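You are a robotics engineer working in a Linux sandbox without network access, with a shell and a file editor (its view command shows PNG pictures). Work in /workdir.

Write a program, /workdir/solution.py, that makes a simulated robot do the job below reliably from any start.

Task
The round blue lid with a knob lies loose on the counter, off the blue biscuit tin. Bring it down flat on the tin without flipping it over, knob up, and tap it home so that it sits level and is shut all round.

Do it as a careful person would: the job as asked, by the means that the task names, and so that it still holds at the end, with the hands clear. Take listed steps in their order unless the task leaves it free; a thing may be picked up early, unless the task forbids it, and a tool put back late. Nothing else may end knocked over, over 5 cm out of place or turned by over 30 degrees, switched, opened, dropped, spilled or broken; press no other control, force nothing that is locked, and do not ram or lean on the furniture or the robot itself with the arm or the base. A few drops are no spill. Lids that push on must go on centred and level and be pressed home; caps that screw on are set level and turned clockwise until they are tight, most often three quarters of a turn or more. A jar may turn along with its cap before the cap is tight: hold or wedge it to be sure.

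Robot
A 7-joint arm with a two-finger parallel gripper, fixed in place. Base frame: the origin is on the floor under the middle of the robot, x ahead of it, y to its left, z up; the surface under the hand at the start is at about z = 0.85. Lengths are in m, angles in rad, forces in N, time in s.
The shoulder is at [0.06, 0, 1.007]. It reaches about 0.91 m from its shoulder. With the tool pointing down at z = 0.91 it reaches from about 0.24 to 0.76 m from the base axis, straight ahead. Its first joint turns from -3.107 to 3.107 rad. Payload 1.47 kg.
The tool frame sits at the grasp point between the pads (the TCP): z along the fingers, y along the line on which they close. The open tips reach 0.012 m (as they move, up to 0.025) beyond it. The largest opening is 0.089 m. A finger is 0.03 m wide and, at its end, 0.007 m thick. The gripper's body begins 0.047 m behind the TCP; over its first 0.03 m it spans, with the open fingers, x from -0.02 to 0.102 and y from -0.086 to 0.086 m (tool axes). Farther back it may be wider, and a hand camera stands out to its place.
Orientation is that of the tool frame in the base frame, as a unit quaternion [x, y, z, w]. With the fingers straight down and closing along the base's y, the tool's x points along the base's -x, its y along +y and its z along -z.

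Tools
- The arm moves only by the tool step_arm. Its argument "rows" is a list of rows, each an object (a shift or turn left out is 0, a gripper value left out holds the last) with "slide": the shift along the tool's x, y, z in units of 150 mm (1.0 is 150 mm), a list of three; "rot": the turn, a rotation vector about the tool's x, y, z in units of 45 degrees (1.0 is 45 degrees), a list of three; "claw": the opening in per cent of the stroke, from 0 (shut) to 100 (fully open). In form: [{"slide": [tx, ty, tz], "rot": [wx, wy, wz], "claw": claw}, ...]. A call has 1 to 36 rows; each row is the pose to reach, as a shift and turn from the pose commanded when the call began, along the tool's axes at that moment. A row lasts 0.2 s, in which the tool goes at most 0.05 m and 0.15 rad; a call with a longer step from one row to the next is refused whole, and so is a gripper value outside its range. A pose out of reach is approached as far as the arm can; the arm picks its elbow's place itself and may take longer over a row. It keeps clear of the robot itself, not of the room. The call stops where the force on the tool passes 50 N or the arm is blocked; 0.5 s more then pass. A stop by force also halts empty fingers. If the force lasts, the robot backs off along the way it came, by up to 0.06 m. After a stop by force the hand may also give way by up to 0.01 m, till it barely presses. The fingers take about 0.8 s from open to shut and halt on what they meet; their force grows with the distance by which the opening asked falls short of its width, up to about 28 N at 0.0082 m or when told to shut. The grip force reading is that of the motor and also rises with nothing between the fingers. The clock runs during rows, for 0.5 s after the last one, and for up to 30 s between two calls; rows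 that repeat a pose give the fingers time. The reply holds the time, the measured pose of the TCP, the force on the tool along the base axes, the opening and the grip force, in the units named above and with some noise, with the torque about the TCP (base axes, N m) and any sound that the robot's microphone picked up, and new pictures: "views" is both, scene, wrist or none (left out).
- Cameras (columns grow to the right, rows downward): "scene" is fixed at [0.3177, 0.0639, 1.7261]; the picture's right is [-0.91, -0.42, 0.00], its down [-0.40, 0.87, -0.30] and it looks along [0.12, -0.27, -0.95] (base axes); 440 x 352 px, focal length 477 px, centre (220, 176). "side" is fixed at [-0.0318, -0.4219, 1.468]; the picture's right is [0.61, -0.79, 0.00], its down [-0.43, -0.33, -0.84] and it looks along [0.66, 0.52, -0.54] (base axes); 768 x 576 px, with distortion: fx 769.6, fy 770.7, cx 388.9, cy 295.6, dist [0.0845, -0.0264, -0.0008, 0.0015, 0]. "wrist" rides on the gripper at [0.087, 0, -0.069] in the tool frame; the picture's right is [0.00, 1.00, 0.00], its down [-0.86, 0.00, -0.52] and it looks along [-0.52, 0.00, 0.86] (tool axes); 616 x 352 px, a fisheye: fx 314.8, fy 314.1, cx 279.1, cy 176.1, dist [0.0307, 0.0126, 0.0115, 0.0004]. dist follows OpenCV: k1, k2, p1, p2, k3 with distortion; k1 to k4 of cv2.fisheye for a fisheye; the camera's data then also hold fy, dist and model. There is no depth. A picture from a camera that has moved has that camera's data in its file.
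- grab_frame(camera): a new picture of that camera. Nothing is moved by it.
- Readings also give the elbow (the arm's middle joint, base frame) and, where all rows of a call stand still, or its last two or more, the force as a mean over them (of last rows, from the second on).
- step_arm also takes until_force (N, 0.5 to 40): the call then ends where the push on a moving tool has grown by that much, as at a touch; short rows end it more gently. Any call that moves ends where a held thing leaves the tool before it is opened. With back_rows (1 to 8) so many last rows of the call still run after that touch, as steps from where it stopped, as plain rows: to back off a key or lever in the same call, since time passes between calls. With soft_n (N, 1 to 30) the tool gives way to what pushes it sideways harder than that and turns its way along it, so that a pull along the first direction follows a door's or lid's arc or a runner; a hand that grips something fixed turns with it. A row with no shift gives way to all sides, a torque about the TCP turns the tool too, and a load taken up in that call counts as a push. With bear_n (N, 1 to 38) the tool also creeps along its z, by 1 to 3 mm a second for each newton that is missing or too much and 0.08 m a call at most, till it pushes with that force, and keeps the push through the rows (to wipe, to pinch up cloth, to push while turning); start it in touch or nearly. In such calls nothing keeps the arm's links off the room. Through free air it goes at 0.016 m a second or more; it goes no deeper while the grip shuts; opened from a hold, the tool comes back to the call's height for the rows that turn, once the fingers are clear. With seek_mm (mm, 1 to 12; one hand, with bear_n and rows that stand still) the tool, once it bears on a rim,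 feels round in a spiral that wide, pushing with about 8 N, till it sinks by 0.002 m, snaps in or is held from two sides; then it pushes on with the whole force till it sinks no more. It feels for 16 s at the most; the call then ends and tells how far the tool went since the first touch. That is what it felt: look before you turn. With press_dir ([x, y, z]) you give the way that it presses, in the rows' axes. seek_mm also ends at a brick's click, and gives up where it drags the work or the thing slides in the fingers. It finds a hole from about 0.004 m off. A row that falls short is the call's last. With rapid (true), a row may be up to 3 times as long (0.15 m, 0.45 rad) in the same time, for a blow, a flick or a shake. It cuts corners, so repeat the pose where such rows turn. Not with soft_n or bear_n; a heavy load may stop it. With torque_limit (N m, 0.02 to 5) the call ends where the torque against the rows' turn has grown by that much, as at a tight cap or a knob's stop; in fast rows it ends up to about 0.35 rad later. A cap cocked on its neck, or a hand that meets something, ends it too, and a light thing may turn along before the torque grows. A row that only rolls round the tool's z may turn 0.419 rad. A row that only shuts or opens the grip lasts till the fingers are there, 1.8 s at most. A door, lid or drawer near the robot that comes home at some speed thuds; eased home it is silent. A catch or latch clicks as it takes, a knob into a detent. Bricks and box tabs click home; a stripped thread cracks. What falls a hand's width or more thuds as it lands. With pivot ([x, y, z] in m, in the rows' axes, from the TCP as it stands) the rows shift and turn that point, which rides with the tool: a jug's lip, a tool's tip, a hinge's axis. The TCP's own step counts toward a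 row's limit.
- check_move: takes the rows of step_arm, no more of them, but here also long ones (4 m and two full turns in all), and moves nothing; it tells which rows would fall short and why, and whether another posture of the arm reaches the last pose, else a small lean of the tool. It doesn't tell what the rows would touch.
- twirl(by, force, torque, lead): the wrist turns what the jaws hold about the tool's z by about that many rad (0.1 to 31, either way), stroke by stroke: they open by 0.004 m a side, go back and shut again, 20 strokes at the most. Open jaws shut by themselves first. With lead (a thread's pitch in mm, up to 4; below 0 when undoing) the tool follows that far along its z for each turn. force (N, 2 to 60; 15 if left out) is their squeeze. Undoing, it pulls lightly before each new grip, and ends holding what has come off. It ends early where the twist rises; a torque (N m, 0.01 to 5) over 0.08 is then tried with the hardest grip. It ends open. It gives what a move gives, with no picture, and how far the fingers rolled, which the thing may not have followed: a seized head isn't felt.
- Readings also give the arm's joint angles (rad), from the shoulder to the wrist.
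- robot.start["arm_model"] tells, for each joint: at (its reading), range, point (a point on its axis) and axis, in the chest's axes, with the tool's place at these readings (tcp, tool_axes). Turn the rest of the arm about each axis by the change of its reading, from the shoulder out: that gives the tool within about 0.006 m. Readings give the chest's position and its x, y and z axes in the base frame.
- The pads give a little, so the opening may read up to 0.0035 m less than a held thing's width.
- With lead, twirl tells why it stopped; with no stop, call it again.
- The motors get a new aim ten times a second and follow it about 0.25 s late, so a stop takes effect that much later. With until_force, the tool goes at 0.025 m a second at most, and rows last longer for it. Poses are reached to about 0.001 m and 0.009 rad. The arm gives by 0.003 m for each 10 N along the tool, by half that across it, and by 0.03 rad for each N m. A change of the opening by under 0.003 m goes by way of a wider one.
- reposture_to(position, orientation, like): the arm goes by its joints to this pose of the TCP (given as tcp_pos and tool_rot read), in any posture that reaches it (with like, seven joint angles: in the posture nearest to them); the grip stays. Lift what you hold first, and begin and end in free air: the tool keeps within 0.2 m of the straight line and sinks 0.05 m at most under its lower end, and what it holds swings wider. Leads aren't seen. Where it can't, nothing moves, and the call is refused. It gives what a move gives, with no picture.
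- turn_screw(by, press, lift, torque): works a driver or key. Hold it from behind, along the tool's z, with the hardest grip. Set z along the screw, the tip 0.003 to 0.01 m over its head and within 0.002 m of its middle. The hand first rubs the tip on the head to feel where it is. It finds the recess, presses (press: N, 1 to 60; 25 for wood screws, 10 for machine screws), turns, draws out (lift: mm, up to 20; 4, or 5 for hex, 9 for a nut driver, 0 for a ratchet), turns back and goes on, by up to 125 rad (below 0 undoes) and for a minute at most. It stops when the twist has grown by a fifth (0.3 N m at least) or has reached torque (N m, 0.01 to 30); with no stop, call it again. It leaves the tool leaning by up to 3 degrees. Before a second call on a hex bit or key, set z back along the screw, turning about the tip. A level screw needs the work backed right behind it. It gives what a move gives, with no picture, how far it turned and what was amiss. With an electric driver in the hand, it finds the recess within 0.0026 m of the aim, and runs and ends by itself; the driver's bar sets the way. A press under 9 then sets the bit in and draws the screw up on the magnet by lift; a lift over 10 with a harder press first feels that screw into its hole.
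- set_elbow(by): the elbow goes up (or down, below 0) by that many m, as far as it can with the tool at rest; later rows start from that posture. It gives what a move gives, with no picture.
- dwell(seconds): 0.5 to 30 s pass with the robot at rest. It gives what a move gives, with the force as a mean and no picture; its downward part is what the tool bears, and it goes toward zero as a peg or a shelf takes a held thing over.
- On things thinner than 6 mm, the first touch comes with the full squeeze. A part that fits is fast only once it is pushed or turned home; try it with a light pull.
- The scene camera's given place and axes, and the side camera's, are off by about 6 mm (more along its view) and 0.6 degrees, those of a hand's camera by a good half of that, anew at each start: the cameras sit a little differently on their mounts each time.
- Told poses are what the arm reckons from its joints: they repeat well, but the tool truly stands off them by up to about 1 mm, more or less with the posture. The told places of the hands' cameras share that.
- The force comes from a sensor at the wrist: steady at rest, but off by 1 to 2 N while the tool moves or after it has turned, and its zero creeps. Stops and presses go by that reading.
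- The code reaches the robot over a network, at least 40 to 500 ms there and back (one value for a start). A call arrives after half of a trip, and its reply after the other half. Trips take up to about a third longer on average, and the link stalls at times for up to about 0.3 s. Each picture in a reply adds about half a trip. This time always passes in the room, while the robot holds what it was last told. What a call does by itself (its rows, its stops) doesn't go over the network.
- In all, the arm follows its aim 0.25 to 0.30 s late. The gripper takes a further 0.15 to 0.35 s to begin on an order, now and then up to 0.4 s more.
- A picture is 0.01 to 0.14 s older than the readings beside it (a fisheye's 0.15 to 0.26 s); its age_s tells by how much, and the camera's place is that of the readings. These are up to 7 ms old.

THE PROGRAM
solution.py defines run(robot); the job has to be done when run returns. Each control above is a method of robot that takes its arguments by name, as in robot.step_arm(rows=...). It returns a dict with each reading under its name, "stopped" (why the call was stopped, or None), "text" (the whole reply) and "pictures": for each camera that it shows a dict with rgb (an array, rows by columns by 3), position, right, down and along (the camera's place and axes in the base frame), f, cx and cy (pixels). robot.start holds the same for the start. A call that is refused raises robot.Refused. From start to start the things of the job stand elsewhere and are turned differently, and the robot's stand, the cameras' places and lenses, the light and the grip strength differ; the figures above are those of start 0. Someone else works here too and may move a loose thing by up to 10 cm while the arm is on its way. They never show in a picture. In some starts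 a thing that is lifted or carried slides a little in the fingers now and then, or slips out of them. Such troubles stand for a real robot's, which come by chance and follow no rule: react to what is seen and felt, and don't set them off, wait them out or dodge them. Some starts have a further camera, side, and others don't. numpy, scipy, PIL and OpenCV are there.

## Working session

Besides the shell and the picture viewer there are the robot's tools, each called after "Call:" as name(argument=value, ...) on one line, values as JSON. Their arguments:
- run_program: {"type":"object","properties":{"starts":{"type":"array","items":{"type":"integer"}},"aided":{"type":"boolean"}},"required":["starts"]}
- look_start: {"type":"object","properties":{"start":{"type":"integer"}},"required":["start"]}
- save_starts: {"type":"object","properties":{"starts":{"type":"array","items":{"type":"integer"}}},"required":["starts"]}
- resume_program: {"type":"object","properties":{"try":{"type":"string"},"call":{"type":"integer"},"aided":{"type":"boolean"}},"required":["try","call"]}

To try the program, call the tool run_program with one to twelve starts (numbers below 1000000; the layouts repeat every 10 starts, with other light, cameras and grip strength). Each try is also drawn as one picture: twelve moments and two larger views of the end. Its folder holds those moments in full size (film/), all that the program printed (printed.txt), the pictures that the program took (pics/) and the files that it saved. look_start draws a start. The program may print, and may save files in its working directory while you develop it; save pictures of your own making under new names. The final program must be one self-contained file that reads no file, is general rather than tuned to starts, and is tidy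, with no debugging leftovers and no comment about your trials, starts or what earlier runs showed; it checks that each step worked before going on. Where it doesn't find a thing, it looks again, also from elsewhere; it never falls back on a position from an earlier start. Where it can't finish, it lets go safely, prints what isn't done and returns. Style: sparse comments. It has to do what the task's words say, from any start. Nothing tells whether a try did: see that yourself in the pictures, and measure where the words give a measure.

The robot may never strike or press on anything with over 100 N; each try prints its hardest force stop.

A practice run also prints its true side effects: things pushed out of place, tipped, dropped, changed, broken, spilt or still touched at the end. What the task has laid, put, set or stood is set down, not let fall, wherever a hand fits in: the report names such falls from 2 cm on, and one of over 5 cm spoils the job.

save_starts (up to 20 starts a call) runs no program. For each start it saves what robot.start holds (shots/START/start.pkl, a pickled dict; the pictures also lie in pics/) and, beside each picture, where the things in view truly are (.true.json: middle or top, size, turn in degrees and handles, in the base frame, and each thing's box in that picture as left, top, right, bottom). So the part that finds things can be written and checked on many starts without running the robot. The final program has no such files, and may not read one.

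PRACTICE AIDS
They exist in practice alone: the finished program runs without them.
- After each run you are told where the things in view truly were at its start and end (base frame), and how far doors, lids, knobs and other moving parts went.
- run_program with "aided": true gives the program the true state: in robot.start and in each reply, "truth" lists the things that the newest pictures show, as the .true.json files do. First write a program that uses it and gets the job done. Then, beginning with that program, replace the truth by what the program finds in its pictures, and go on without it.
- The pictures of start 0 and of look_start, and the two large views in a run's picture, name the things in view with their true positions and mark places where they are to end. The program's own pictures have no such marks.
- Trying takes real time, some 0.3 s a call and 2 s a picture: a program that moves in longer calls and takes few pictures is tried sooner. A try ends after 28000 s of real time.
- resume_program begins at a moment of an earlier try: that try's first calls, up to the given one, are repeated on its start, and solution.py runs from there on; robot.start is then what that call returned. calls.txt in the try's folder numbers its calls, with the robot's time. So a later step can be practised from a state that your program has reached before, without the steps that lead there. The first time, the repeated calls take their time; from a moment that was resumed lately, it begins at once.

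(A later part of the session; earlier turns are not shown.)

```bash
cd /workdir; cat dev/main.py
```

```text
"""Sets the loose lid on the biscuit tin, knob up, and taps it home."""
from collections import namedtuple

import cv2
import numpy as np
from scipy import ndimage
from scipy.optimize import least_squares
from scipy.spatial.transform import Rotation as Rot

COUNTER_Z = 0.85
TIN_R, TIN_H = 0.0972, 0.085
LID_R, LID_H, LID_ROUND = 0.0997, 0.017, 0.0035
KNOB_R, KNOB_H = 0.0105, 0.017
SEATED = 0.004  # the shut lid's top over the tin's rim

# Heights of the TCP over the lid's top.
TOUCH, GRIP = 0.024, 0.027

SHOULDER = np.array([0.06, 0.0, 1.007])
ARM_SPAN, WRIST_RISE, WRIST_SETBACK = 0.641, 0.247, 0.076
GIVE = 0.0008  # m that the arm gives way for each N, at most
TRAVEL_Z, CARRY_Z = 1.07, 1.015
YAW = -0.55  # from the arm's heading; keeps the last joint off its stops
PEEKS = [-0.02, -0.09, -0.08], [-0.02, -0.045, -0.075]  # from the rim's middle, in the tool's axes
OPEN, AJAR, SHUT = 100, 55, 0
UP = np.array([0.0, 0.0, 1.0])

# A round face: the lid's top or the tin's rim.
Disc = namedtuple("Disc", "centre normal")


class Setback(Exception):
    """A step did not work."""


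# ---------------------------------------------------------------- geometry

def unit(v):
    return v / (np.linalg.norm(v, axis=-1, keepdims=True) + 1e-12)


def flat(v, normal=UP):
    return v - (v @ normal) * normal


def apart(a, b, normal=UP):
    return np.linalg.norm(flat(a - b, normal))


def angle(a, b):
    return np.arccos(np.clip(a @ b, -1, 1))


def swing(a, b):
    """The least turn that takes direction a to direction b."""
    return Rot.from_rotvec(unit(np.cross(a, b)) * angle(a, b))


def at_height(point, z):
    return np.array([point[0], point[1], z])


def bearing(a):
    return np.array([np.cos(a), np.sin(a), 0.0])


def heading(point):
    return np.arctan2(point[1] - SHOULDER[1], point[0] - SHOULDER[0])


def facing(point, normal=UP):
    """The tool's orientation for work on a face at this point."""
    down = Rot.from_rotvec(UP * (heading(point) + YAW)) * Rot.from_quat([0, 1, 0, 0])
    return swing(UP, normal) * down


def standby(a):
    return at_height(SHOULDER + 0.3 * bearing(a), TRAVEL_Z + 0.02)


def within_reach(point, rot):
    """The point, drawn toward the robot if the arm would have to stretch out straight."""
    out = bearing(heading(point))
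    wrist = point - rot.apply([0, 0, WRIST_RISE]) - WRIST_SETBACK * out - SHOULDER
    room = np.sqrt(ARM_SPAN ** 2 - wrist[2] ** 2)
    return point - max(0, np.linalg.norm(flat(wrist)) - room) * out


def lattice(*axes):
    return np.stack(np.meshgrid(*axes), -1).reshape(-1, len(axes))


def spokes(normal, count):
    u = unit(np.cross([0.0, 1.0, 0.0], normal))
    a = np.arange(count)[:, None] * 2 * np.pi / count
    return np.cos(a) * u + np.sin(a) * np.cross(normal, u)


def seated(lid, tin):
    """Whether the lid's skirt is down over the rim all round."""
    rise = (lid.centre - tin.centre) @ tin.normal - SEATED
    widest_gap = abs(rise) + LID_R * np.sin(angle(lid.normal, tin.normal))
    return widest_gap < 0.005 and apart(lid.centre, tin.centre) < 0.12


# ------------------------------------------------------------------ seeing

class View:
    """A picture with its camera, its blue parts and the parts that nothing known hides."""

    def __init__(self, pic):
        self.pic = pic
        self.eye = np.array(pic["position"], float)
        self.skew = np.zeros(3)
        self.rgb = cv2.GaussianBlur(np.asarray(pic["rgb"], np.float32), (0, 0), 0.7)
        self.log = np.log(self.rgb + 12)
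        tint = np.log(cv2.GaussianBlur(self.rgb, (0, 0), 0.7) + 4) @ np.float32([-0.6, -0.4, 1])
        self.blue = np.clip((tint - float(np.percentile(tint, 20)) - 0.3) / 0.2, 0, 1)
        self.free = np.ones(tint.shape, np.float32)

    def project(self, points):
        pic, k = self.pic, self.pic.get("dist")
        axes = Rot.from_rotvec(self.skew).as_matrix() @ [pic["right"], pic["down"], pic["along"]]
        x, y, z = np.moveaxis((points - self.eye) @ axes.T, -1, 0)
        r = np.hypot(x, y) + 1e-12
        if pic.get("model") == "fisheye":
            t = np.minimum(np.arctan2(r, z), 1.6)
            scale = t * np.polyval([*k[3::-1], 1], t * t) / r
            x, y = x * scale, y * scale
        else:
            x, y = x / np.maximum(z, r), y / np.maximum(z, r)
            if k is not None:
                r2 = x * x + y * y
                scale = np.polyval([k[4], k[1], k[0], 1], r2) + 2 * (k[2] * y + k[3] * x)
                x, y = x * scale + k[3] * r2, y * scale + k[2] * r2
        return np.stack([pic["f"] * x + pic["cx"], pic.get("fy", pic["f"]) * y + pic["cy"]], -1)

    def hide(self, points):
        hull = cv2.convexHull(np.round(self.project(points)).astype(np.int32))
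        cv2.fillConvexPoly(self.free, hull, 0)

    def hide_fingers(self, pos, rot, width):
        y, tip = width / 2, 0.028 - 1.6 * width ** 2
        pad = lattice((-0.019, 0.019), (y - 0.004, y + 0.014), (-0.03, tip))
        knuckle = lattice((-0.02, 0.02), (y - 0.006, y + 0.04), (-0.05, tip - 0.04))
        for box in (pad, knuckle):
            for side in (-1, 1):
                self.hide(pos + rot.apply(box * [1, side, 1]))

    def hide_lid(self, lid):
        self.hide(lid.centre + (LID_R + 0.002) * spokes(lid.normal, 48))


def sample(image, px):
    out = cv2.remap(image, px.reshape(-1, px.shape[-2], 2).astype(np.float32), None, cv2.INTER_LINEAR)
    return out.reshape(px.shape[:-1] + image.shape[2:])


def outward(px):
    along = np.roll(px, -1, -2) - np.roll(px, 1, -2)
    return unit(np.stack([-along[..., 1], along[..., 0]], -1))


def lid_score(view, centres, normal):
    """How much each place looks like a blue disc of the lid's size."""
    out = spokes(normal, 32)
    ring = centres[:, None] + LID_R * out
    skirt_shows = ((view.eye - ring) * out).sum(-1, keepdims=True) > 0
    ring = ring - skirt_shows * LID_H * normal
    a, b = view.project(ring - 0.008 * out), view.project(ring + 0.008 * out)
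    seen = sample(view.free, a) * sample(view.free, b)
    edge = (seen * sample(view.blue, a) * (1 - sample(view.blue, b))).mean(-1)
    face = view.project(centres[:, None] + out * np.resize([0.035, 0.07], (32, 1)))
    free = sample(view.free, face)
    return edge * ((sample(view.blue, face) * free).sum(-1) / (free.sum(-1) + 1)) ** 2


def tin_score(view, centres, normal):
    """How much each place looks like a rim with bare metal inside and a blue wall below."""
    out = spokes(normal, 32)
    ring = centres[:, None] + TIN_R * out
    a, b = view.project(ring - 0.007 * out), view.project(ring + 0.007 * out)
    seen = sample(view.free, a) * sample(view.free, b)
    step = np.linalg.norm(sample(view.log, a) - sample(view.log, b), axis=-1)
    edge = (seen * np.minimum(step / 0.5, 1)).mean(-1)
    inside = view.project(centres[:, None] + out * np.resize([0.04, 0.085], (32, 1)))
    hollow = 1 - sample(view.blue, inside).mean(-1)
    wall = view.project(ring - TIN_H / 2 * UP)
    foot = view.project(ring - TIN_H * UP + 0.012 * out)
    near = np.clip((unit(view.eye - ring) * out).sum(-1) * 5, 0, 1) * sample(view.free, wall)
    paint = (near * sample(view.blue, wall) * (1 - sample(view.blue, foot))).sum(-1)
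    return edge * hollow ** 2 * (paint + 0.5) / (near.sum(-1) + 2)


def scan(views, score, height):
    """The best level place at this height over the counter, with its score."""
    xs, ys = np.arange(0.25, 0.95, 0.01), np.arange(-0.7, 0.7, 0.01)
    places = lattice(xs, ys, [COUNTER_Z + height])
    maps = [score(view, places, UP).reshape(len(ys), len(xs)) for view in views]
    total = sum(0.9 * ndimage.maximum_filter(m, 3) + 0.1 * m for m in maps)
    return total.max(), Disc(places[total.argmax()], UP)


def search_tin(views):
    score, tin = scan(views, tin_score, TIN_H)
    return tin if score > 0.25 else None


def search_lid(views, tin):
    """The lid's rough pose: flat on the counter, or lying on or leaning against the tin."""
    best, lid = scan(views, lid_score, LID_H)
    if tin is not None and (best < 0.25 * len(views) or apart(lid.centre, tin.centre) < 0.21):
        span = np.arange(-0.19, 0.2, 0.01)
        around = lattice(span, span, [0.0])
        for tilt in np.arange(0, 1.0, 0.16):
            for way in spokes(UP, 1 + int(30 * tilt)):
                normal = np.cos(tilt) * UP + np.sin(tilt) * way
                on = around[np.linalg.norm(around, axis=1) < TIN_R] + 0.015 * UP
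                leaning = around[unit(around) @ way > 0.9]
                leaning = leaning + (LID_R * np.sin(tilt) + LID_H * np.cos(tilt) - TIN_H) * UP
                places = tin.centre + np.vstack([on, leaning])
                total = sum(lid_score(view, places, normal) for view in views)
                if total.max() > best:
                    best, lid = total.max(), Disc(places[total.argmax()], normal)
    return lid if best > 0.3 else None


def rim_outline(view, tin):
    return view.project(tin.centre + TIN_R * spokes(tin.normal, 180))


def lid_outline(view, lid):
    out = spokes(lid.normal, 180)
    core = lid.centre + (LID_R - LID_ROUND) * out - LID_ROUND * lid.normal
    beyond = ((view.eye - core) * out).sum(1, keepdims=True) - LID_ROUND
    above = (view.eye - core) @ lid.normal[:, None]
    shoulder = core + LID_ROUND * unit(above * out - beyond * lid.normal)
    foot = lid.centre + LID_R * out - LID_H * lid.normal
    return view.project(np.where(beyond > 0, foot, shoulder))


def find_edges(view, px, window, blue_inside):
    """The edge nearby for each outline point, its direction, and which were found and in sight."""
    out = outward(px)
    t = np.arange(-window, window + 0.01, 0.25)

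    def profile(image, shift):
        return sample(image, px[:, None] + (t + shift)[:, None] * out[:, None])

    step = np.linalg.norm(profile(view.rgb, 0.5) - profile(view.rgb, -0.5), axis=-1)
    free = profile(view.free, -3) * profile(view.free, 3) > 0.99
    inner, outer = profile(view.blue, -3), profile(view.blue, 3)
    fitting = step * free * ((inner * (1 - outer) if blue_inside else 1 - inner) > 0.3)
    peak = t[fitting.argmax(1)]
    weight = step ** 2 * (abs(t - peak[:, None]) <= (1 if blue_inside else 3)) + 1e-9
    offset = weight @ t / weight.sum(1)
    return px + offset[:, None] * out, out, fitting.max(1) > 3, free[:, len(t) // 2]


def fit_disc(views, outline, guess, windows, slack=(0.05, 0.05, 0.05, 0.3, 0.3), skew_slack=0.0):
    """Fits a disc, and if allowed the camera's skew, to the edges in the views.

    Also gives, for the worst view, the share of the whole outline and of its visible part
    that lies on an edge.
    """
    scale = np.r_[slack, [skew_slack] * 3]
    tilts = spokes(guess.normal, 4)[:2]
    skew = views[0].skew

    def place(u):
        x = u * scale
        for view in views:
            view.skew = skew + x[5:]
        return Disc(guess.centre + x[:3], unit(guess.normal + x[3:5] @ tilts))

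    def misses(u):
        disc = place(u)
        return np.array([((outline(view, disc) - point) * out).sum(1)
                         for view, point, out in zip(views, points, outs)])

    u = np.zeros(8)
    for window in windows:
        disc = place(u)
        points, outs, found, visible = map(np.array, zip(*(
            find_edges(view, outline(view, disc), window, outline is lid_outline) for view in views)))
        for spread in (window / 3, window / 6, window / 9):
            weight = found / np.hypot(1, misses(u) / spread)
            u = least_squares(lambda u: np.r_[(weight * misses(u)).ravel(), u], u, method="lm").x
    hits = (found & (abs(misses(u)) < 1.5)).sum(1)
    return place(u), hits.min() / found.shape[1], (hits / (visible.sum(1) + 1)).min()


def fit_lid(views, guess):
    lid, whole, _ = fit_disc(views, lid_outline, guess, (40, 20, 10, 5, 5))
    for view in views:
        knob = view.project(lid.centre + KNOB_H * lid.normal + KNOB_R / 2 * spokes(lid.normal, 12))
        if sample(view.blue, knob).mean() > 0.5:
            return None
    return lid if whole > 0.25 else None


def find_rim(view, tin):
    """The rim in a close view: tries the places where most of a circle runs along an edge."""
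    steps = np.arange(-0.12, 0.121, 0.003)
    places = tin.centre + lattice(steps, steps, [-0.003, 0.003])
    px = view.project(places[:, None] + TIN_R * spokes(tin.normal, 72))
    across = 2.5 * outward(px)

    def contrast(step):
        return np.linalg.norm(sample(view.log, px + step) - sample(view.log, px - step), axis=-1)

    edge = np.clip((contrast(across) - 2.5 * contrast(across[..., ::-1] * [1, -1])) / 0.15, 0, 1)
    seen = sample(view.free, px - across) * sample(view.free, px + across)
    total = (seen * (edge * (1 - sample(view.blue, px - 2 * across)) - 0.15)).sum(-1)
    for _ in range(10):
        place = at_height(places[total.argmax()], tin.centre[2])
        rim, whole, visible = fit_disc([view], rim_outline, Disc(place, tin.normal), (10, 6, 6),
                                       slack=(0.02, 0.02, 0.002, 0.002, 0.002))
        if whole > 0.1 and visible > 0.65:
            return Disc(at_height(rim.centre, tin.centre[2]), tin.normal)
        total[np.linalg.norm(places - place, axis=1) < 0.02] = -np.inf
    return None


# ------------------------------------------------------------------ moving

class Arm:
    def __init__(self, robot):
        self.robot = robot
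        self.reply = robot.start
        self.latched = False
        self.eye_skew = np.zeros(3)
        self.eye_shift = np.zeros(3)

    @property
    def pos(self):
        return np.array(self.reply["tcp_pos"], float)

    @property
    def rot(self):
        return Rot.from_quat(self.reply["tool_rot"])

    @property
    def holds_knob(self):
        return abs(self.reply["gripper_width"] - 2 * KNOB_R) < 0.008

    def step(self, rows, **options):
        """Runs the rows, listens for the lid's catch and tells why they stopped, if they did."""
        self.reply = self.robot.step_arm(rows=rows, **options)
        heard = str(self.reply.get("heard"))
        if "snap" in heard or "pop" in heard:
            self.latched = heard.rfind("snap") > heard.rfind("pop")
        return self.reply["stopped"]

    def row(self, shift, turn=np.zeros(3)):
        return {"slide": (self.rot.inv().apply(shift) / 0.15).tolist(), "rot": (turn / (np.pi / 4)).tolist()}

    def move(self, target, rot=None, claw=None, pace=0.04):
        """Eases through free air to the pose, or as near to it as the arm reaches."""
        shift = target - self.pos
        turn = np.zeros(3) if rot is None else (self.rot.inv() * rot).as_rotvec()
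        count = min(35, 1 + int(1.5 * max(np.linalg.norm(shift) / pace, np.linalg.norm(turn) / 0.14)))
        rows = []
        for t in np.r_[1:count + 1, count] / count:
            s = t * t * (3 - 2 * t)
            point = self.pos + s * shift
            nearest = within_reach(point, self.rot * Rot.from_rotvec(s * turn))
            rows.append(self.row(s * (shift + nearest - point), s * turn))
        if claw is not None:
            rows[0]["claw"] = claw
        stopped = self.step(rows)
        if stopped:
            raise Setback(f"a move was {stopped}")

    def feel(self, shift, force, back=None, pace=0.002):
        """Advances until the push has grown by force, and tells whether it did."""
        count = min(34, 1 + int(np.linalg.norm(shift) / pace))
        rows = [self.row(shift * k / count) for k in range(1, count + 1)]
        options = {}
        if back is not None:
            rows.append(self.row(shift + back))
            options["back_rows"] = 1
        return bool(self.step(rows, until_force=force, **options))

    def claw(self, opening):
        self.step([{"claw": opening}])

    def views(self, reply):
        views = []
        for camera, pic in reply["pictures"].items():
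            view = View(pic)
            if camera == "wrist":
                view.skew = self.eye_skew
                view.eye += self.rot.apply(self.eye_shift)
                view.hide_fingers(self.pos, self.rot, self.reply["gripper_width"])
            views.append(view)
        return views

    def look(self, cameras=("wrist",)):
        return [view for camera in cameras for view in self.views(self.robot.grab_frame(camera=camera))]

    def unwind(self):
        """Draws back from the furniture and takes an elbow-up posture."""
        a = np.clip(heading(self.pos), -0.3, 0.3)
        spot = standby(a)
        self.move(spot, Rot.from_rotvec(UP * (a - heading(self.pos))) * self.rot)
        self.reply = self.robot.reposture_to(position=spot.tolist(), orientation=facing(spot).as_quat().tolist(),
                                             like=[float(a), -0.6, 0.0, 2.25, 0.0, 1.5, -np.pi - YAW])


# ----------------------------------------------------------------- the job

class Job:
    def __init__(self, robot):
        self.robot = robot
        self.arm = Arm(robot)
        self.cameras = list(robot.start["pictures"])
        self.tin = self.lid = None
        self.held = None  # the lid in the tool's frame
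        self.rest = None  # where the lid lay on the counter

    def work(self):
        views = self.arm.views(self.robot.start)
        self.tin = search_tin(views)
        self.lid = search_lid(views, self.tin)
        self.arm.unwind()
        for attempt in range(8):
            try:
                if attempt or self.tin is None or self.lid is None:
                    self.let_go()
                    self.survey((0.3, 0.8) if attempt % 2 else (0.5, -0.3))
                if apart(self.lid.centre, self.tin.centre) > 0.18:
                    self.measure_tin()
                self.measure_lid()
                if not seated(self.lid, self.tin):
                    self.pick_up()
                    self.seat()
                    self.release()
                self.tap_home()
                return
            except (Setback, self.robot.Refused) as why:
                print("Setback:", why)
        raise Setback("every attempt met a setback")

    def survey(self, headings):
        arm, views = self.arm, []
        for a in headings:
            arm.move(standby(a), facing(standby(a)), OPEN)
            views += arm.look(self.cameras if a == headings[-1] else ("wrist",))
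        lid = search_lid(views, self.tin)
        if lid is None or self.tin is None or apart(lid.centre, self.tin.centre) > 0.18:
            self.tin = search_tin(views)
        self.lid = lid
        if self.tin is None or self.lid is None:
            raise Setback(f"the {'tin' if self.tin is None else 'lid'} is not in sight")

    def measure_tin(self):
        """Fits the rim from above and from where the hand will be with the lid, so that errors cancel."""
        arm = self.arm
        for _ in range(3):
            expected = self.tin.centre
            rot = facing(expected)
            arm.move(expected + rot.apply([0.02, 0.0, -0.12]), rot, OPEN)
            views = arm.look()
            tin = self.tin = find_rim(views[0], self.tin)
            if tin is None:
                raise Setback("the tin is not where it was")
            if apart(tin.centre, expected) < 0.03:
                break
        for offset in (PEEKS[0], [0.0, 0.0, -0.036]):
            arm.move(tin.centre + rot.apply(offset), rot)
            views += arm.look()
        tin, whole, visible = fit_disc(views, rim_outline, tin, (18, 12, 6, 6), skew_slack=0.006)
        if whole < 0.3 or visible < 0.6:
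            raise Setback("the views of the tin do not agree")
        self.tin, arm.eye_skew = tin, views[0].skew
        arm.move(at_height(arm.pos, CARRY_Z + 0.02))

    def measure_lid(self):
        arm = self.arm
        for _ in range(3):
            rot = facing(self.lid.centre)
            above = at_height(self.lid.centre, min(self.lid.centre[2] + 0.15, TRAVEL_Z))
            arm.move(above + rot.apply([0.02, -0.02, 0]), rot, OPEN)
            views = arm.look()
            expected, self.lid = self.lid, fit_lid(views, self.lid) or search_lid(views, self.tin)
            if self.lid is None:
                break
            if apart(self.lid.centre, expected.centre) > 0.035:
                continue
            if angle(self.lid.normal, UP) > 0.8:
                raise Setback("the lid stands too steeply to be taken by its knob")
            arm.move(self.lid.centre + 0.07 * self.lid.normal, facing(*self.lid), AJAR)
            lid = fit_lid(views + arm.look(), self.lid)
            if lid is not None:
                self.lid = lid
                return
        raise Setback("the lid is not where it was, knob up")

    def pick_up(self):
        arm, lid = self.arm, self.lid
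        on_counter = lid.centre[2] < COUNTER_Z + LID_H + 0.015 and angle(lid.normal, UP) < 0.1
        arm.move(lid.centre + (TOUCH + KNOB_H + 0.008) * lid.normal, facing(*lid))
        depth = TOUCH - 0.012 if on_counter else GRIP
        touched = arm.feel(lid.centre + depth * lid.normal - arm.pos, 2)
        contact = arm.pos
        if touched:
            arm.move(contact + (GRIP - TOUCH) * lid.normal)
        lid = fit_lid(arm.look(), lid)
        if lid is None or np.linalg.norm(lid.centre + GRIP * lid.normal - arm.pos) > 0.012:
            raise Setback("the knob is not between the fingers")
        arm.claw(SHUT)
        if not arm.holds_knob:
            raise Setback("the fingers missed the knob")
        self.hold(lid)
        if on_counter and touched:
            self.rest = lid.centre
            self.watch_lid()
            depth = TOUCH + (arm.pos - contact) @ lid.normal
            self.correct_camera(([0, 0, depth] - self.held.centre) * [0, 1, 1])
        arm.move(at_height(arm.pos, CARRY_Z + LID_R * np.sin(angle(lid.normal, UP))), pace=0.025)
        self.watch_lid()

    def correct_camera(self, error):
        """Takes out what the fingers show of the error in the hand camera's place."""
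        self.arm.eye_shift += error
        self.held = Disc(self.held.centre + error, self.held.normal)
        self.tin = Disc(self.tin.centre + facing(self.tin.centre).apply(error), self.tin.normal)

    def hold(self, lid):
        back = self.arm.rot.inv()
        self.lid = lid
        self.held = Disc(back.apply(lid.centre - self.arm.pos), back.apply(lid.normal))

    def watch_lid(self):
        """Measures how the lid sits in the fingers now, and gives the view past it."""
        arm = self.arm
        views = arm.look()
        lid = fit_lid(views, Disc(arm.pos + arm.rot.apply(self.held.centre), arm.rot.apply(self.held.normal)))
        if lid is None or not arm.holds_knob or np.linalg.norm(lid.centre - arm.pos) > GRIP + 0.02:
            raise Setback("the lid is not seen in the fingers")
        self.hold(lid)
        views[0].hide_lid(lid)
        return views

    def carry(self, centre, normal=UP, site=None):
        """Brings the lid's top to this pose, however it sits in the fingers."""
        rot = facing(self.tin.centre if site is None else site)
        rot = swing(rot.apply(self.held.normal), normal) * rot
        self.arm.move(centre - rot.apply(self.held.centre), rot, pace=0.025)
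        return self.watch_lid()

    def peek(self, point, offset):
        return self.carry(point + facing(point).apply(offset) - GRIP * UP, site=point)

    def check_tin(self):
        """Looks past the held lid for the tin, and follows it if it has been moved."""
        tin = self.tin
        for _ in range(4):
            views = self.peek(tin.centre, PEEKS[0])
            seen = find_rim(views[0], tin) or self.step_back_and_search()
            if seen is None:
                break
            if apart(seen.centre, tin.centre) < 0.012:
                views += self.peek(tin.centre, PEEKS[1])
                seen, whole, visible = fit_disc(views, rim_outline, seen, (10, 6, 6),
                                                slack=(0.02, 0.02, 0.0002, 0.001, 0.001))
                if whole > 0.05 and visible > 0.55:
                    if apart(seen.centre, self.tin.centre) > 0.003:
                        self.tin = seen
                    return
            tin = seen
        raise Setback("the tin is not where it was")

    def step_back_and_search(self):
        if self.rest is None:
            return None
        self.carry(at_height(self.rest, CARRY_Z - GRIP), site=self.rest)
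        views = self.arm.look(self.cameras)
        for view in views:
            view.hide_lid(self.lid)
        tin = search_tin(views)
        if tin is not None:
            tin = self.tin = Disc(at_height(tin.centre, self.tin.centre[2]), self.tin.normal)
        return tin

    def seat(self):
        """Lowers the lid over the rim; where it catches, lifts it and tries toward that side."""
        arm, tin = self.arm, None
        for _ in range(5):
            self.check_tin()
            if tin is not self.tin:
                tin, aim = self.tin, self.tin.centre
            self.carry(aim + (LID_H + 0.02) * tin.normal, tin.normal)
            for _ in range(3):
                self.carry(aim + (LID_H + 0.005) * tin.normal, tin.normal)
                if apart(self.lid.centre, aim, tin.normal) < 0.0006 and angle(self.lid.normal, tin.normal) < 0.015:
                    break
            unloaded = np.array(arm.reply["torque"])
            for force in (2, 3):
                touched = arm.feel(aim - self.lid.centre, force, pace=0.0014)
                torque = np.array(arm.reply["torque"]) - unloaded
                self.watch_lid()
                if touched and seated(self.lid, tin):
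                    return
                caught = flat(np.cross(tin.normal, torque) + 3 * (tin.normal - self.lid.normal))
                if np.linalg.norm(caught) > 0.15:
                    aim = aim + 0.0013 * unit(caught)
                    break
            arm.move(arm.pos + 0.03 * tin.normal, pace=0.01)
            self.watch_lid()
        raise Setback("the lid keeps catching on the rim")

    def release(self):
        arm = self.arm
        arm.claw(AJAR)
        self.held = None
        arm.move(arm.pos - arm.rot.apply([0, 0, 0.03]), pace=0.015)

    def tap(self, point, force):
        """Taps a point of the lid with the shut fingertips, from straight above."""
        arm, normal = self.arm, self.tin.normal
        clear = self.lid.centre + (TOUCH + KNOB_H + 0.01) * normal
        above = clear + flat(point - clear, normal)
        arm.move(above, facing(*self.tin))
        gap = (above - point) @ normal - TOUCH
        arm.feel(-(gap + 0.006 + GIVE * force) * normal, force, back=gap * normal)
        arm.move(above)

    def tap_home(self):
        arm = self.arm
        self.inspect()
        for force in (6, 10, 16, 25):
            self.tap(self.lid.centre + KNOB_H * self.lid.normal, force)
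            self.inspect()
            if arm.latched:
                break
        else:
            print("The lid is right down, but it was not heard to snap.")
        for way in spokes(self.lid.normal, 3):
            self.tap(self.lid.centre - LID_R / 2 * way, 3)
        self.inspect()

    def inspect(self):
        arm = self.arm
        arm.move(self.lid.centre + 0.07 * self.tin.normal, facing(*self.tin), SHUT, pace=0.02)
        lid = fit_lid(arm.look(), self.lid)
        if lid is None or not seated(lid, self.tin):
            raise Setback("the lid does not sit level on the tin")
        self.lid = lid
        self.tin = Disc(at_height(lid.centre, self.tin.centre[2]), self.tin.normal)

    def let_go(self):
        """Sets the lid down if it is still held, and lifts the open hand clear."""
        arm = self.arm
        if self.held is not None and arm.holds_knob:
            if self.rest is not None:
                away = flat(self.rest - self.tin.centre)
                spot = self.tin.centre + unit(away) * max(np.linalg.norm(away), LID_R + TIN_R + 0.02)
                rot = swing(facing(spot).apply(self.held.normal), UP) * facing(spot)
                arm.move(at_height(arm.pos, CARRY_Z), pace=0.025)
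                arm.move(at_height(spot, CARRY_Z), rot, pace=0.025)
            arm.feel(at_height(arm.pos, COUNTER_Z + TOUCH) - arm.pos, 3, pace=0.004)
        self.release()
        arm.move(at_height(arm.pos, TRAVEL_Z))


def run(robot):
    job = Job(robot)
    try:
        job.work()
        print("The lid is on the tin, level and tapped home.")
    except (Setback, robot.Refused) as why:
        print(f"Not done: the lid is not shut on the tin, as {why}.")
    try:
        job.let_go()
        spot = standby(np.clip(heading(job.arm.pos), -0.3, 0.3))
        job.arm.move(spot, facing(spot))
    except (Setback, robot.Refused) as why:
        print(f"The hand is not clear, as {why}.")
```

```bash
cd /workdir; cat dev/probe.py; cat dev/sum.py; cat dev/show.py; cat dev/ed.py; ls runs | tail -20
```

```text
# ======== dev harness
import pickle, sys, time
np.set_printoptions(suppress=True, linewidth=220, precision=2)
_F = open('log.txt', 'w'); _T = {}; _REC = []; _J = []
def L(*a): print(*a, file=_F, flush=True)
def _who():
    f = sys._getframe(2); n = []
    while f:
        if isinstance(f.f_locals.get('self'), Job) and f.f_code.co_name != 'work': n.append(f.f_code.co_name)
        f = f.f_back
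    return '/'.join(dict.fromkeys(n[::-1]))
def _tr(): return ' '.join('%s%s t%s' % (k[:3], np.round(np.array(t['centre'])*1e3).astype(int), t['tilt']) for k, t in _T.items() if k in ('lid', 'biscuit tin'))
class _Robot:
    def __init__(s, r): s.r = r; s.start = r.start; s.Refused = r.Refused
    def __getattr__(s, name):
        def call(**kw):
            r = getattr(s.r, name)(**kw)
            for t in r.get('truth') or []: _T[t['name']] = t
            if name == 'grab_frame': L('      pic', kw['camera'], _tr())
            else: L('%.1f' % r['time_s'], _who(), 'UF' if 'until_force' in kw else '', np.array(r['tcp_pos'])*1e3, 'F', r['wrist_force'], 'T', r['torque'], 'w', r['gripper_width'], (r['stopped'] or ''.join(l for l in r['text'].split('\n') if 'a touch' in l))[:70], r.get('heard') or '', 'REACH' if 'out of reach' in r['text'] else '', r['joint angles'] if name != 'step_arm' or 'until_force' in kw else '')
            return r
        return call
_fit = fit_disc
def fit_disc(views, outline, guess, *a, **k):
    st = [(v.pic, v.eye.copy(), v.skew.copy(), v.free > .5) for v in views]
    o = _fit(views, outline, guess, *a, **k)
    L('    fit#%d' % len(_REC), _who(), outline.__name__[:3], len(views), o[0].centre*1e3, np.degrees(o[0].normal[:2]), 'sup %.2f %.2f' % o[1:3])
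    _REC.append(dict(who=_who(), views=st, kind=outline.__name__, guess=tuple(guess), a=a, k=k, out=(tuple(o[0]),)+o[1:], truth=dict(_T), tin=_J[0].tin and tuple(_J[0].tin)))
    return o
_scan = scan
def scan(views, score, h):
    o = _scan(views, score, h); L('    scan', _who(), score.__name__, len(views), '%.2f' % o[0], o[1].centre*1e3); return o
_sl = search_lid
def search_lid(views, tin):
    t = time.process_time(); o = _sl(views, tin); L('    search_lid', o and (o.centre*1e3, o.normal), '%.1fs' % (time.process_time()-t)); return o
import os
_S = int(os.getcwd().split('start')[-1]); _MODE = _S // 100; _rs = np.random.RandomState(_S); _dir = bearing(_rs.rand()*6.283); _done = []
_ct = Job.check_tin
def check_tin(self):
    if _MODE == 1:
        if not _done:
            _ct(self); _done.append(1); d = _dir*_rs.uniform(.002, .0045); self.tin = Disc(self.tin.centre + d, self.tin.normal); print('INJ aim', d*1e3)
        return
    if _MODE == 2 and not _done:
        _done.append(1); d = [.012, .04, .07, .095, .11, .125, .14, .16, .18, .005][_S//10 % 10]
        self.carry(at_height(self.tin.centre + d*unit(flat(self.rest - self.tin.centre)), CARRY_Z-GRIP)); self.arm.claw(60); self.arm.claw(0); print('INJ drop', d)
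    if _MODE == 3 and not _done:
        _done.append(1); d = _dir*.095; self.tin = Disc(self.tin.centre + d, self.tin.normal); print('INJ tin', d*1e3)
    _ct(self)
Job.check_tin = check_tin
_init = Job.__init__
def _i(self, robot): _init(self, robot); _J.append(self)
Job.__init__ = _i
_run = run
def run(robot):
    try: _run(_Robot(robot))
    finally:
        print('t', _J[0].arm.reply['time_s'], 'latched', _J[0].arm.latched)
        pickle.dump(_REC, open('rec.pkl', 'wb'))
import sys,re,glob,pickle,numpy as np
np.set_printoptions(suppress=True,precision=1,linewidth=200)
for d in sorted(glob.glob(f'runs/{sys.argv[1]}_start*'),key=lambda d:int(d.split('start')[1])):
    R=pickle.load(open(d+'/rec.pkl','rb')); L=open(d+'/log.txt').read().split('\n')
    pk=[(r['out'][0][0]-r['tin'][0])[:2]*1e3 for r in R if r['who'].endswith('check_tin') and len(r['views'])==2]
    se=[np.r_[(r['out'][0][0]-r['tin'][0])*1e3,np.degrees(np.arccos(min(1,r['out'][0][1]@r['tin'][1])))] for r in R if r['who']=='seat/watch_lid']
    I=[r for r in R if r['who'].endswith('inspect')]
    ins=[np.r_[(r['out'][0][0]-I[0]['tin'][0])*1e3,np.degrees(np.arccos(min(1,r['out'][0][1]@r['tin'][1])))] for r in I[-1:]]
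    snd=[l.split()[1].split('/')[-1]+':'+w for l in L for w in ('snap','pop','thud') if re.search(r'\b'+w+r'\b',l)]
    print(d.split('_')[1],'peek',*pk,'seat',*se,'end',*ins,'taps',sum('tap UF' in l for l in L),*snd,'minsup %.2f'%min(r['out'][1] for r in R if r['kind'][0]=='l'),'REACH'*any('REACH' in l for l in L))
import sys,pickle; sys.path.insert(0,'dev')
import main
from main import *
def views(r):
    V=[]
    for pic,eye,skew,free in r['views']:
        v=View(pic); v.eye=eye.copy(); v.skew=skew; v.free=free.astype(np.float32); V.append(v)
    return V
def refit(r):
    V=views(r); return V,fit_disc(V,getattr(main,r['kind']),Disc(*r['guess']),*r['a'],**r['k'])
if __name__=='__main__':
    ims=[]
    for a in sys.argv[1:]:
        d,ks=a.split(':'); R=pickle.load(open(f'runs/{d}/rec.pkl','rb'))
        for k in ks.split(','):
            r=R[int(k)]; V,o=refit(r); print(a,k,r['who'],(o[0].centre*1e3).round(1),np.degrees(o[0].normal[:2]).round(2),np.round(o[1:],2))
            for v in V[-2:]:
                im=255*(v.pic['rgb']/255)**.6; im=im*(.6+.4*v.free[...,None])+v.blue[...,None]*[0,40,0]; im=np.ascontiguousarray(np.clip(im,0,255).astype(np.uint8)[...,::-1])
                px=getattr(main,r['kind'])(v,o[0]); e,n,f,vis=find_edges(v,px,5,r['kind'][0]=='l')
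                for p,q,ff,vv in zip(px,e,f,vis):
                    if vv: cv2.circle(im,tuple(np.round(p).astype(int)),1,(0,255,0) if ff and np.linalg.norm(p-q)<1.5 else (0,255,255) if ff else (0,0,255),-1)
                ims.append(cv2.putText(im,d[4:]+':'+k,(3,14),0,.5,(0,255,255)))
    c=2 if len(ims)<5 else 3
    ims+=[ims[0]*0]*(-len(ims)%c)
    cv2.imwrite('/tmp/a.png',np.vstack([np.hstack(ims[i:i+c]) for i in range(0,len(ims),c)]))
class Ed:
    def __init__(s,f): s.f=f; s.s=open(f).read()
    def rep(s,a,b):
        assert s.s.count(a)==1,(s.s.count(a),a); s.s=s.s.replace(a,b); s.save()
    def between(s,a,b,new):
        i=s.s.index(a); j=s.s.index(b,i); s.s=s.s[:i]+new+s.s[j:]; s.save()
    def save(s): open(s.f,'w').write(s.s)
010_start15
010_start18
010_start2
010_start7
010_start9
011_start9
012_start24
012_start25
012_start26
012_start28
012_start29
012_start36
012_start44
012_start9
013_start102
013_start104
013_start105
013_start114
013_start116
013_start124
```

```bash
cd /workdir; cat runs/013_start124/printed.txt; cut -c1-200 runs/013_start124/log.txt | head -90
```

```text
Setback: the lid is not seen in the fingers
INJ aim [3.04 2.39 0.  ]
The lid is on the tin, level and tapped home.
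t 161.0 latched True
    scan  tin_score 3 1.53 [640.   0. 935.]
    scan  lid_score 3 1.68 [ 640. -240.  867.]
    search_lid (array([ 640., -240.,  867.]), array([0., 0., 1.])) 0.2s
2.2   [ 357.7  -37.4 1089.4] F [-0.3, 0.0, 0.6] T [0.01, -0.04, 0.01] w 0.0887    
8.6   [ 357.6  -37.7 1089.8] F [-0.3, -0.5, 0.1] T [0.08, -0.04, 0.0] w 0.0887    [-0.094, -0.6, -0.023, 2.227, -0.012, 1.515, -2.574]
11.8 measure_tin  [ 623.1   10.8 1055.3] F [-0.1, -0.1, 0.4] T [0.02, -0.01, 0.0] w 0.0887    
      pic wrist bis[643   6 893] t0 lid[ 640 -240  867] t0
    fit#0 measure_tin rim 1 [645.83   6.5  929.17] [-0.07  0.06] sup 0.99 0.98
14.1 measure_tin  [ 615.1  -81.6 1014.7] F [0.1, -0.1, 0.6] T [0.02, 0.02, 0.0] w 0.0887    
      pic wrist bis[643   6 893] t0 lid[ 640 -240  867] t0
16.3 measure_tin  [645.6   7.5 971.2] F [-0.6, -0.5, 0.3] T [0.08, -0.08, 0.0] w 0.0887    
      pic wrist bis[643   6 893] t0 lid[ 640 -240  867] t0
    fit#1 measure_tin rim 3 [646.69   6.23 929.4 ] [-0.57 -0.07] sup 0.57 0.81
18.4 measure_tin  [ 645.5    7.3 1035. ] F [0.4, -0.6, 0.1] T [0.1, 0.06, 0.0] w 0.0887    
21.3 measure_lid  [ 613.1 -236.3 1016.8] F [0.3, -0.3, 0.4] T [0.05, 0.05, -0.01] w 0.0887    
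      pic wrist bis[643   6 893] t0 lid[ 640 -240  867] t0
    fit#2 measure_lid lid 1 [ 644.77 -243.03  861.6 ] [ 0.28 -0.37] sup 0.98 0.98
23.6 measure_lid  [ 644.9 -243.   930.6] F [0.3, -0.1, 0.8] T [0.01, 0.04, 0.0] w 0.0487    
      pic wrist bis[643   6 893] t0 lid[ 640 -240  867] t0
    fit#3 measure_lid lid 2 [ 644.6  -242.85  861.45] [ 0.15 -0.2 ] sup 0.62 0.94
25.2 pick_up  [ 644.4 -242.9  911. ] F [0.2, -0.4, 0.3] T [0.07, 0.02, 0.01] w 0.0487    
28.5 pick_up UF [ 644.9 -243.1  891. ] F [-0.6, -0.2, 0.8] T [0.05, -0.04, 0.0] w 0.0487 stopped in row 12: the force on the tool changed by as much as was ask   [-0.335, 0.63, -0.082, 1.379, 0.054, 1
29.6 pick_up  [ 644.5 -243.   894.4] F [-0.1, 0.0, 0.4] T [0.0, -0.03, -0.01] w 0.0487    
      pic wrist bis[643   6 893] t0 lid[ 640 -240  867] t0
    fit#4 pick_up lid 1 [ 644.56 -242.43  860.96] [-0.03  0.12] sup 0.54 0.91
32.2 pick_up  [ 644.4 -242.9  894.3] F [-0.9, -0.4, 0.4] T [0.03, -0.16, -0.02] w 0.0211    
      pic wrist bis[643   6 893] t0 lid[ 642 -239  867] t0
    fit#5 pick_up/watch_lid lid 1 [ 646.43 -241.12  861.12] [-0.04 -0.01] sup 0.46 0.91
35.3 pick_up  [ 644.3 -243.5 1014.4] F [0.0, -0.1, 0.5] T [0.02, -0.01, 0.0] w 0.0    
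      pic wrist bis[643   0 893] t0 lid[ 627 -233  868] t0
    fit#6 pick_up/watch_lid lid 1 [ 629.05 -236.72  868.1 ] [-0.71  0.44] sup 0.64 0.96
37.6 let_go/release  [ 644.2 -243.4 1014.4] F [0.1, -0.1, 0.4] T [0.02, 0.01, 0.0] w 0.0487    
39.2 let_go/release  [ 644.3 -243.9 1044.3] F [-0.4, 0.0, 0.5] T [0.0, -0.06, -0.01] w 0.0487    
40.3 let_go  [ 644.8 -243.9 1070.7] F [-0.7, 0.1, 0.3] T [-0.02, -0.11, -0.01] w 0.0487    
44.7 survey  [ 345.1   87.4 1091.2] F [-0.4, 0.4, 0.2] T [-0.07, -0.07, 0.0] w 0.0887    
      pic wrist bis[643   0 893] t0 lid[ 627 -233  868] t0
47.2 survey  [ 268.4  214.7 1089.9] F [-0.3, 0.7, -0.1] T [-0.1, -0.05, 0.0] w 0.0887    
      pic scene bis[643   0 893] t0 lid[ 627 -233  868] t0
      pic wrist bis[643   0 893] t0 lid[ 627 -233  868] t0
      pic side bis[643   0 893] t0 lid[ 627 -233  868] t0
    scan survey lid_score 4 1.67 [ 630. -240.  867.]
    search_lid (array([ 630., -240.,  867.]), array([0., 0., 1.])) 0.3s
    scan survey tin_score 4 1.60 [640.   0. 935.]
53.2 measure_tin  [ 623.2   10.6 1054.2] F [-0.5, -0.2, 0.5] T [0.01, -0.07, 0.0] w 0.0887    
      pic wrist bis[643   0 893] t0 lid[ 627 -233  868] t0
    fit#7 measure_tin rim 1 [645.71  -1.49 935.79] [-0.15  0.06] sup 0.95 1.01
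55.8 measure_tin  [ 615.5  -88.5 1014.3] F [-0.4, 0.3, 0.3] T [-0.04, -0.05, 0.0] w 0.0887    
      pic wrist bis[643   0 893] t0 lid[ 627 -233  868] t0
58.0 measure_tin  [646.   -0.7 971. ] F [0.0, 0.1, 0.4] T [-0.02, -0.01, 0.0] w 0.0887    
      pic wrist bis[643   0 893] t0 lid[ 627 -233  868] t0
    fit#8 measure_tin rim 3 [645.7   -2.35 935.86] [-0.65  0.2 ] sup 0.66 0.96
60.1 measure_tin  [ 645.8   -1.2 1035.1] F [0.0, 0.0, 0.4] T [-0.01, 0.0, -0.01] w 0.0887    
63.0 measure_lid  [ 602.2 -235.5 1016.5] F [-0.3, -0.3, 0.5] T [0.04, -0.05, 0.0] w 0.0887    
      pic wrist bis[643   0 893] t0 lid[ 627 -233  868] t0
    fit#9 measure_lid lid 1 [ 629.1  -238.14  868.5 ] [-0.45  0.15] sup 0.99 0.99
65.3 measure_lid  [ 628.9 -237.1  939.2] F [-0.3, -0.1, 0.4] T [0.01, -0.04, 0.0] w 0.0487    
      pic wrist bis[643   0 893] t0 lid[ 627 -233  868] t0
    fit#10 measure_lid lid 2 [ 629.03 -238.1   868.35] [-0.4   0.11] sup 0.58 0.89
67.0 pick_up  [ 628.3 -238.9  916.9] F [-0.1, 0.0, 0.7] T [-0.01, -0.02, -0.01] w 0.0484    
70.9 pick_up UF [ 628.9 -238.3  891.9] F [-0.1, 0.0, 0.7] T [0.08, 0.05, -0.01] w 0.0487 stopped in row 16: the force on the tool changed by as much as was ask   [-0.4, 0.557, 0.003, 1.496, 0.0, 1.08,
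72.1 pick_up  [ 628.8 -238.3  894.2] F [0.0, -0.2, -0.2] T [0.03, -0.01, 0.0] w 0.0487    
      pic wrist bis[643   0 893] t0 lid[ 627 -233  868] t0
    fit#11 pick_up lid 1 [ 628.39 -237.02  868.21] [-0.55  0.11] sup 0.50 0.92
74.1 pick_up  [ 628.8 -238.2  894.1] F [0.2, 0.2, -0.2] T [0.0, 0.0, 0.01] w 0.0208    
      pic wrist bis[643   0 893] t0 lid[ 626 -233  868] t0
    fit#12 pick_up/watch_lid lid 1 [ 627.59 -237.49  868.29] [-0.53  0.19] sup 0.46 0.92
77.2 pick_up  [ 628.7 -238.5 1016.4] F [-0.2, -0.2, -1.3] T [0.03, -0.03, 0.0] w 0.0208    
      pic wrist bis[643   0 893] t0 lid[ 626 -233  990] t0
    fit#13 pick_up/watch_lid lid 1 [ 627.94 -237.27  989.73] [-0.68  0.26] sup 0.42 0.85
80.4 seat/check_tin/peek/carry  [ 618.   -89.1 1015.2] F [-0.1, -0.1, -1.6] T [0.0, -0.02, 0.01] w 0.0208    
      pic wrist bis[643   0 893] t0 lid[613 -86 989] t0
    fit#14 seat/check_tin/peek/carry/watch_lid lid 1 [616.33 -87.74 989.06] [0.09 0.08] sup 0.43 0.88
    fit#15 seat/check_tin rim 1 [645.65   0.11 934.6 ] [-0.64  0.2 ] sup 0.29 1.02
83.0 seat/check_tin/peek/carry  [ 640.6  -52.1 1009.6] F [0.1, -0.4, -1.7] T [0.06, 0.01, 0.01] w 0.0208    
      pic wrist bis[643   0 893] t0 lid[635 -49 983] t0
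    fit#16 seat/check_tin/peek/carry/watch_lid lid 1 [638.74 -50.73 982.76] [0.07 0.  ] sup 0.43 0.89
    fit#17 seat/check_tin rim 2 [644.95  -1.47 935.55] [-0.65  0.19] sup 0.14 0.96
85.3 seat/carry  [650.5  -0.4 999.1] F [0.0, -0.3, -1.5] T [0.04, -0.01, 0.01] w 0.0208    
      pic wrist bis[643   0 893] t0 lid[646   3 973] t1
    fit#18 seat/carry/watch_lid lid 1 [649.1    1.22 973.21] [-0.8   0.16] sup 0.43 0.87
86.9 seat/carry  [649.9  -1.1 984.1] F [0.2, 0.1, -1.6] T [-0.02, 0.01, 0.0] w 0.0208    
      pic wrist bis[643   0 893] t0 lid[645   2 953] t2
    fit#19 seat/carry/watch_lid lid 1 [648.42  -0.13 953.14] [0.26 1.62] sup 0.43 0.87
88.6 seat/carry  [650.   -1.1 987.6] F [-0.1, -0.6, -1.6] T [0.09, -0.03, 0.01] w 0.0208    
      pic wrist bis[643   0 893] t0 lid[646   3 957] t1
    fit#20 seat/carry/watch_lid lid 1 [648.78   0.57 957.18] [-0.67  0.37] sup 0.44 0.88
91.1 seat UF [650.3  -1.2 982.4] F [0.4, 0.2, 0.3] T [-0.09, 0.1, 0.0] w 0.0208 stopped in row 7: the force on the tool changed by as much as was aske   [-0.166, 0.389, 0.197, 1.501, -0.059, 1.232, -2
      pic wrist bis[643   0 893] t0 lid[646   3 952] t0
    fit#21 seat/watch_lid lid 1 [648.76   0.15 952.08] [0.09 0.24] sup 0.44 0.89
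93.6 seat  [ 650.    -1.3 1012.5] F [-0.1, 0.3, -1.1] T [-0.06, -0.02, 0.0] w 0.0208    
```

```bash
cd /workdir; cat dev/main.py dev/probe.py > solution.py; python -c "import ast;ast.parse(open('solution.py').read())"
```

```text
(no output)
```

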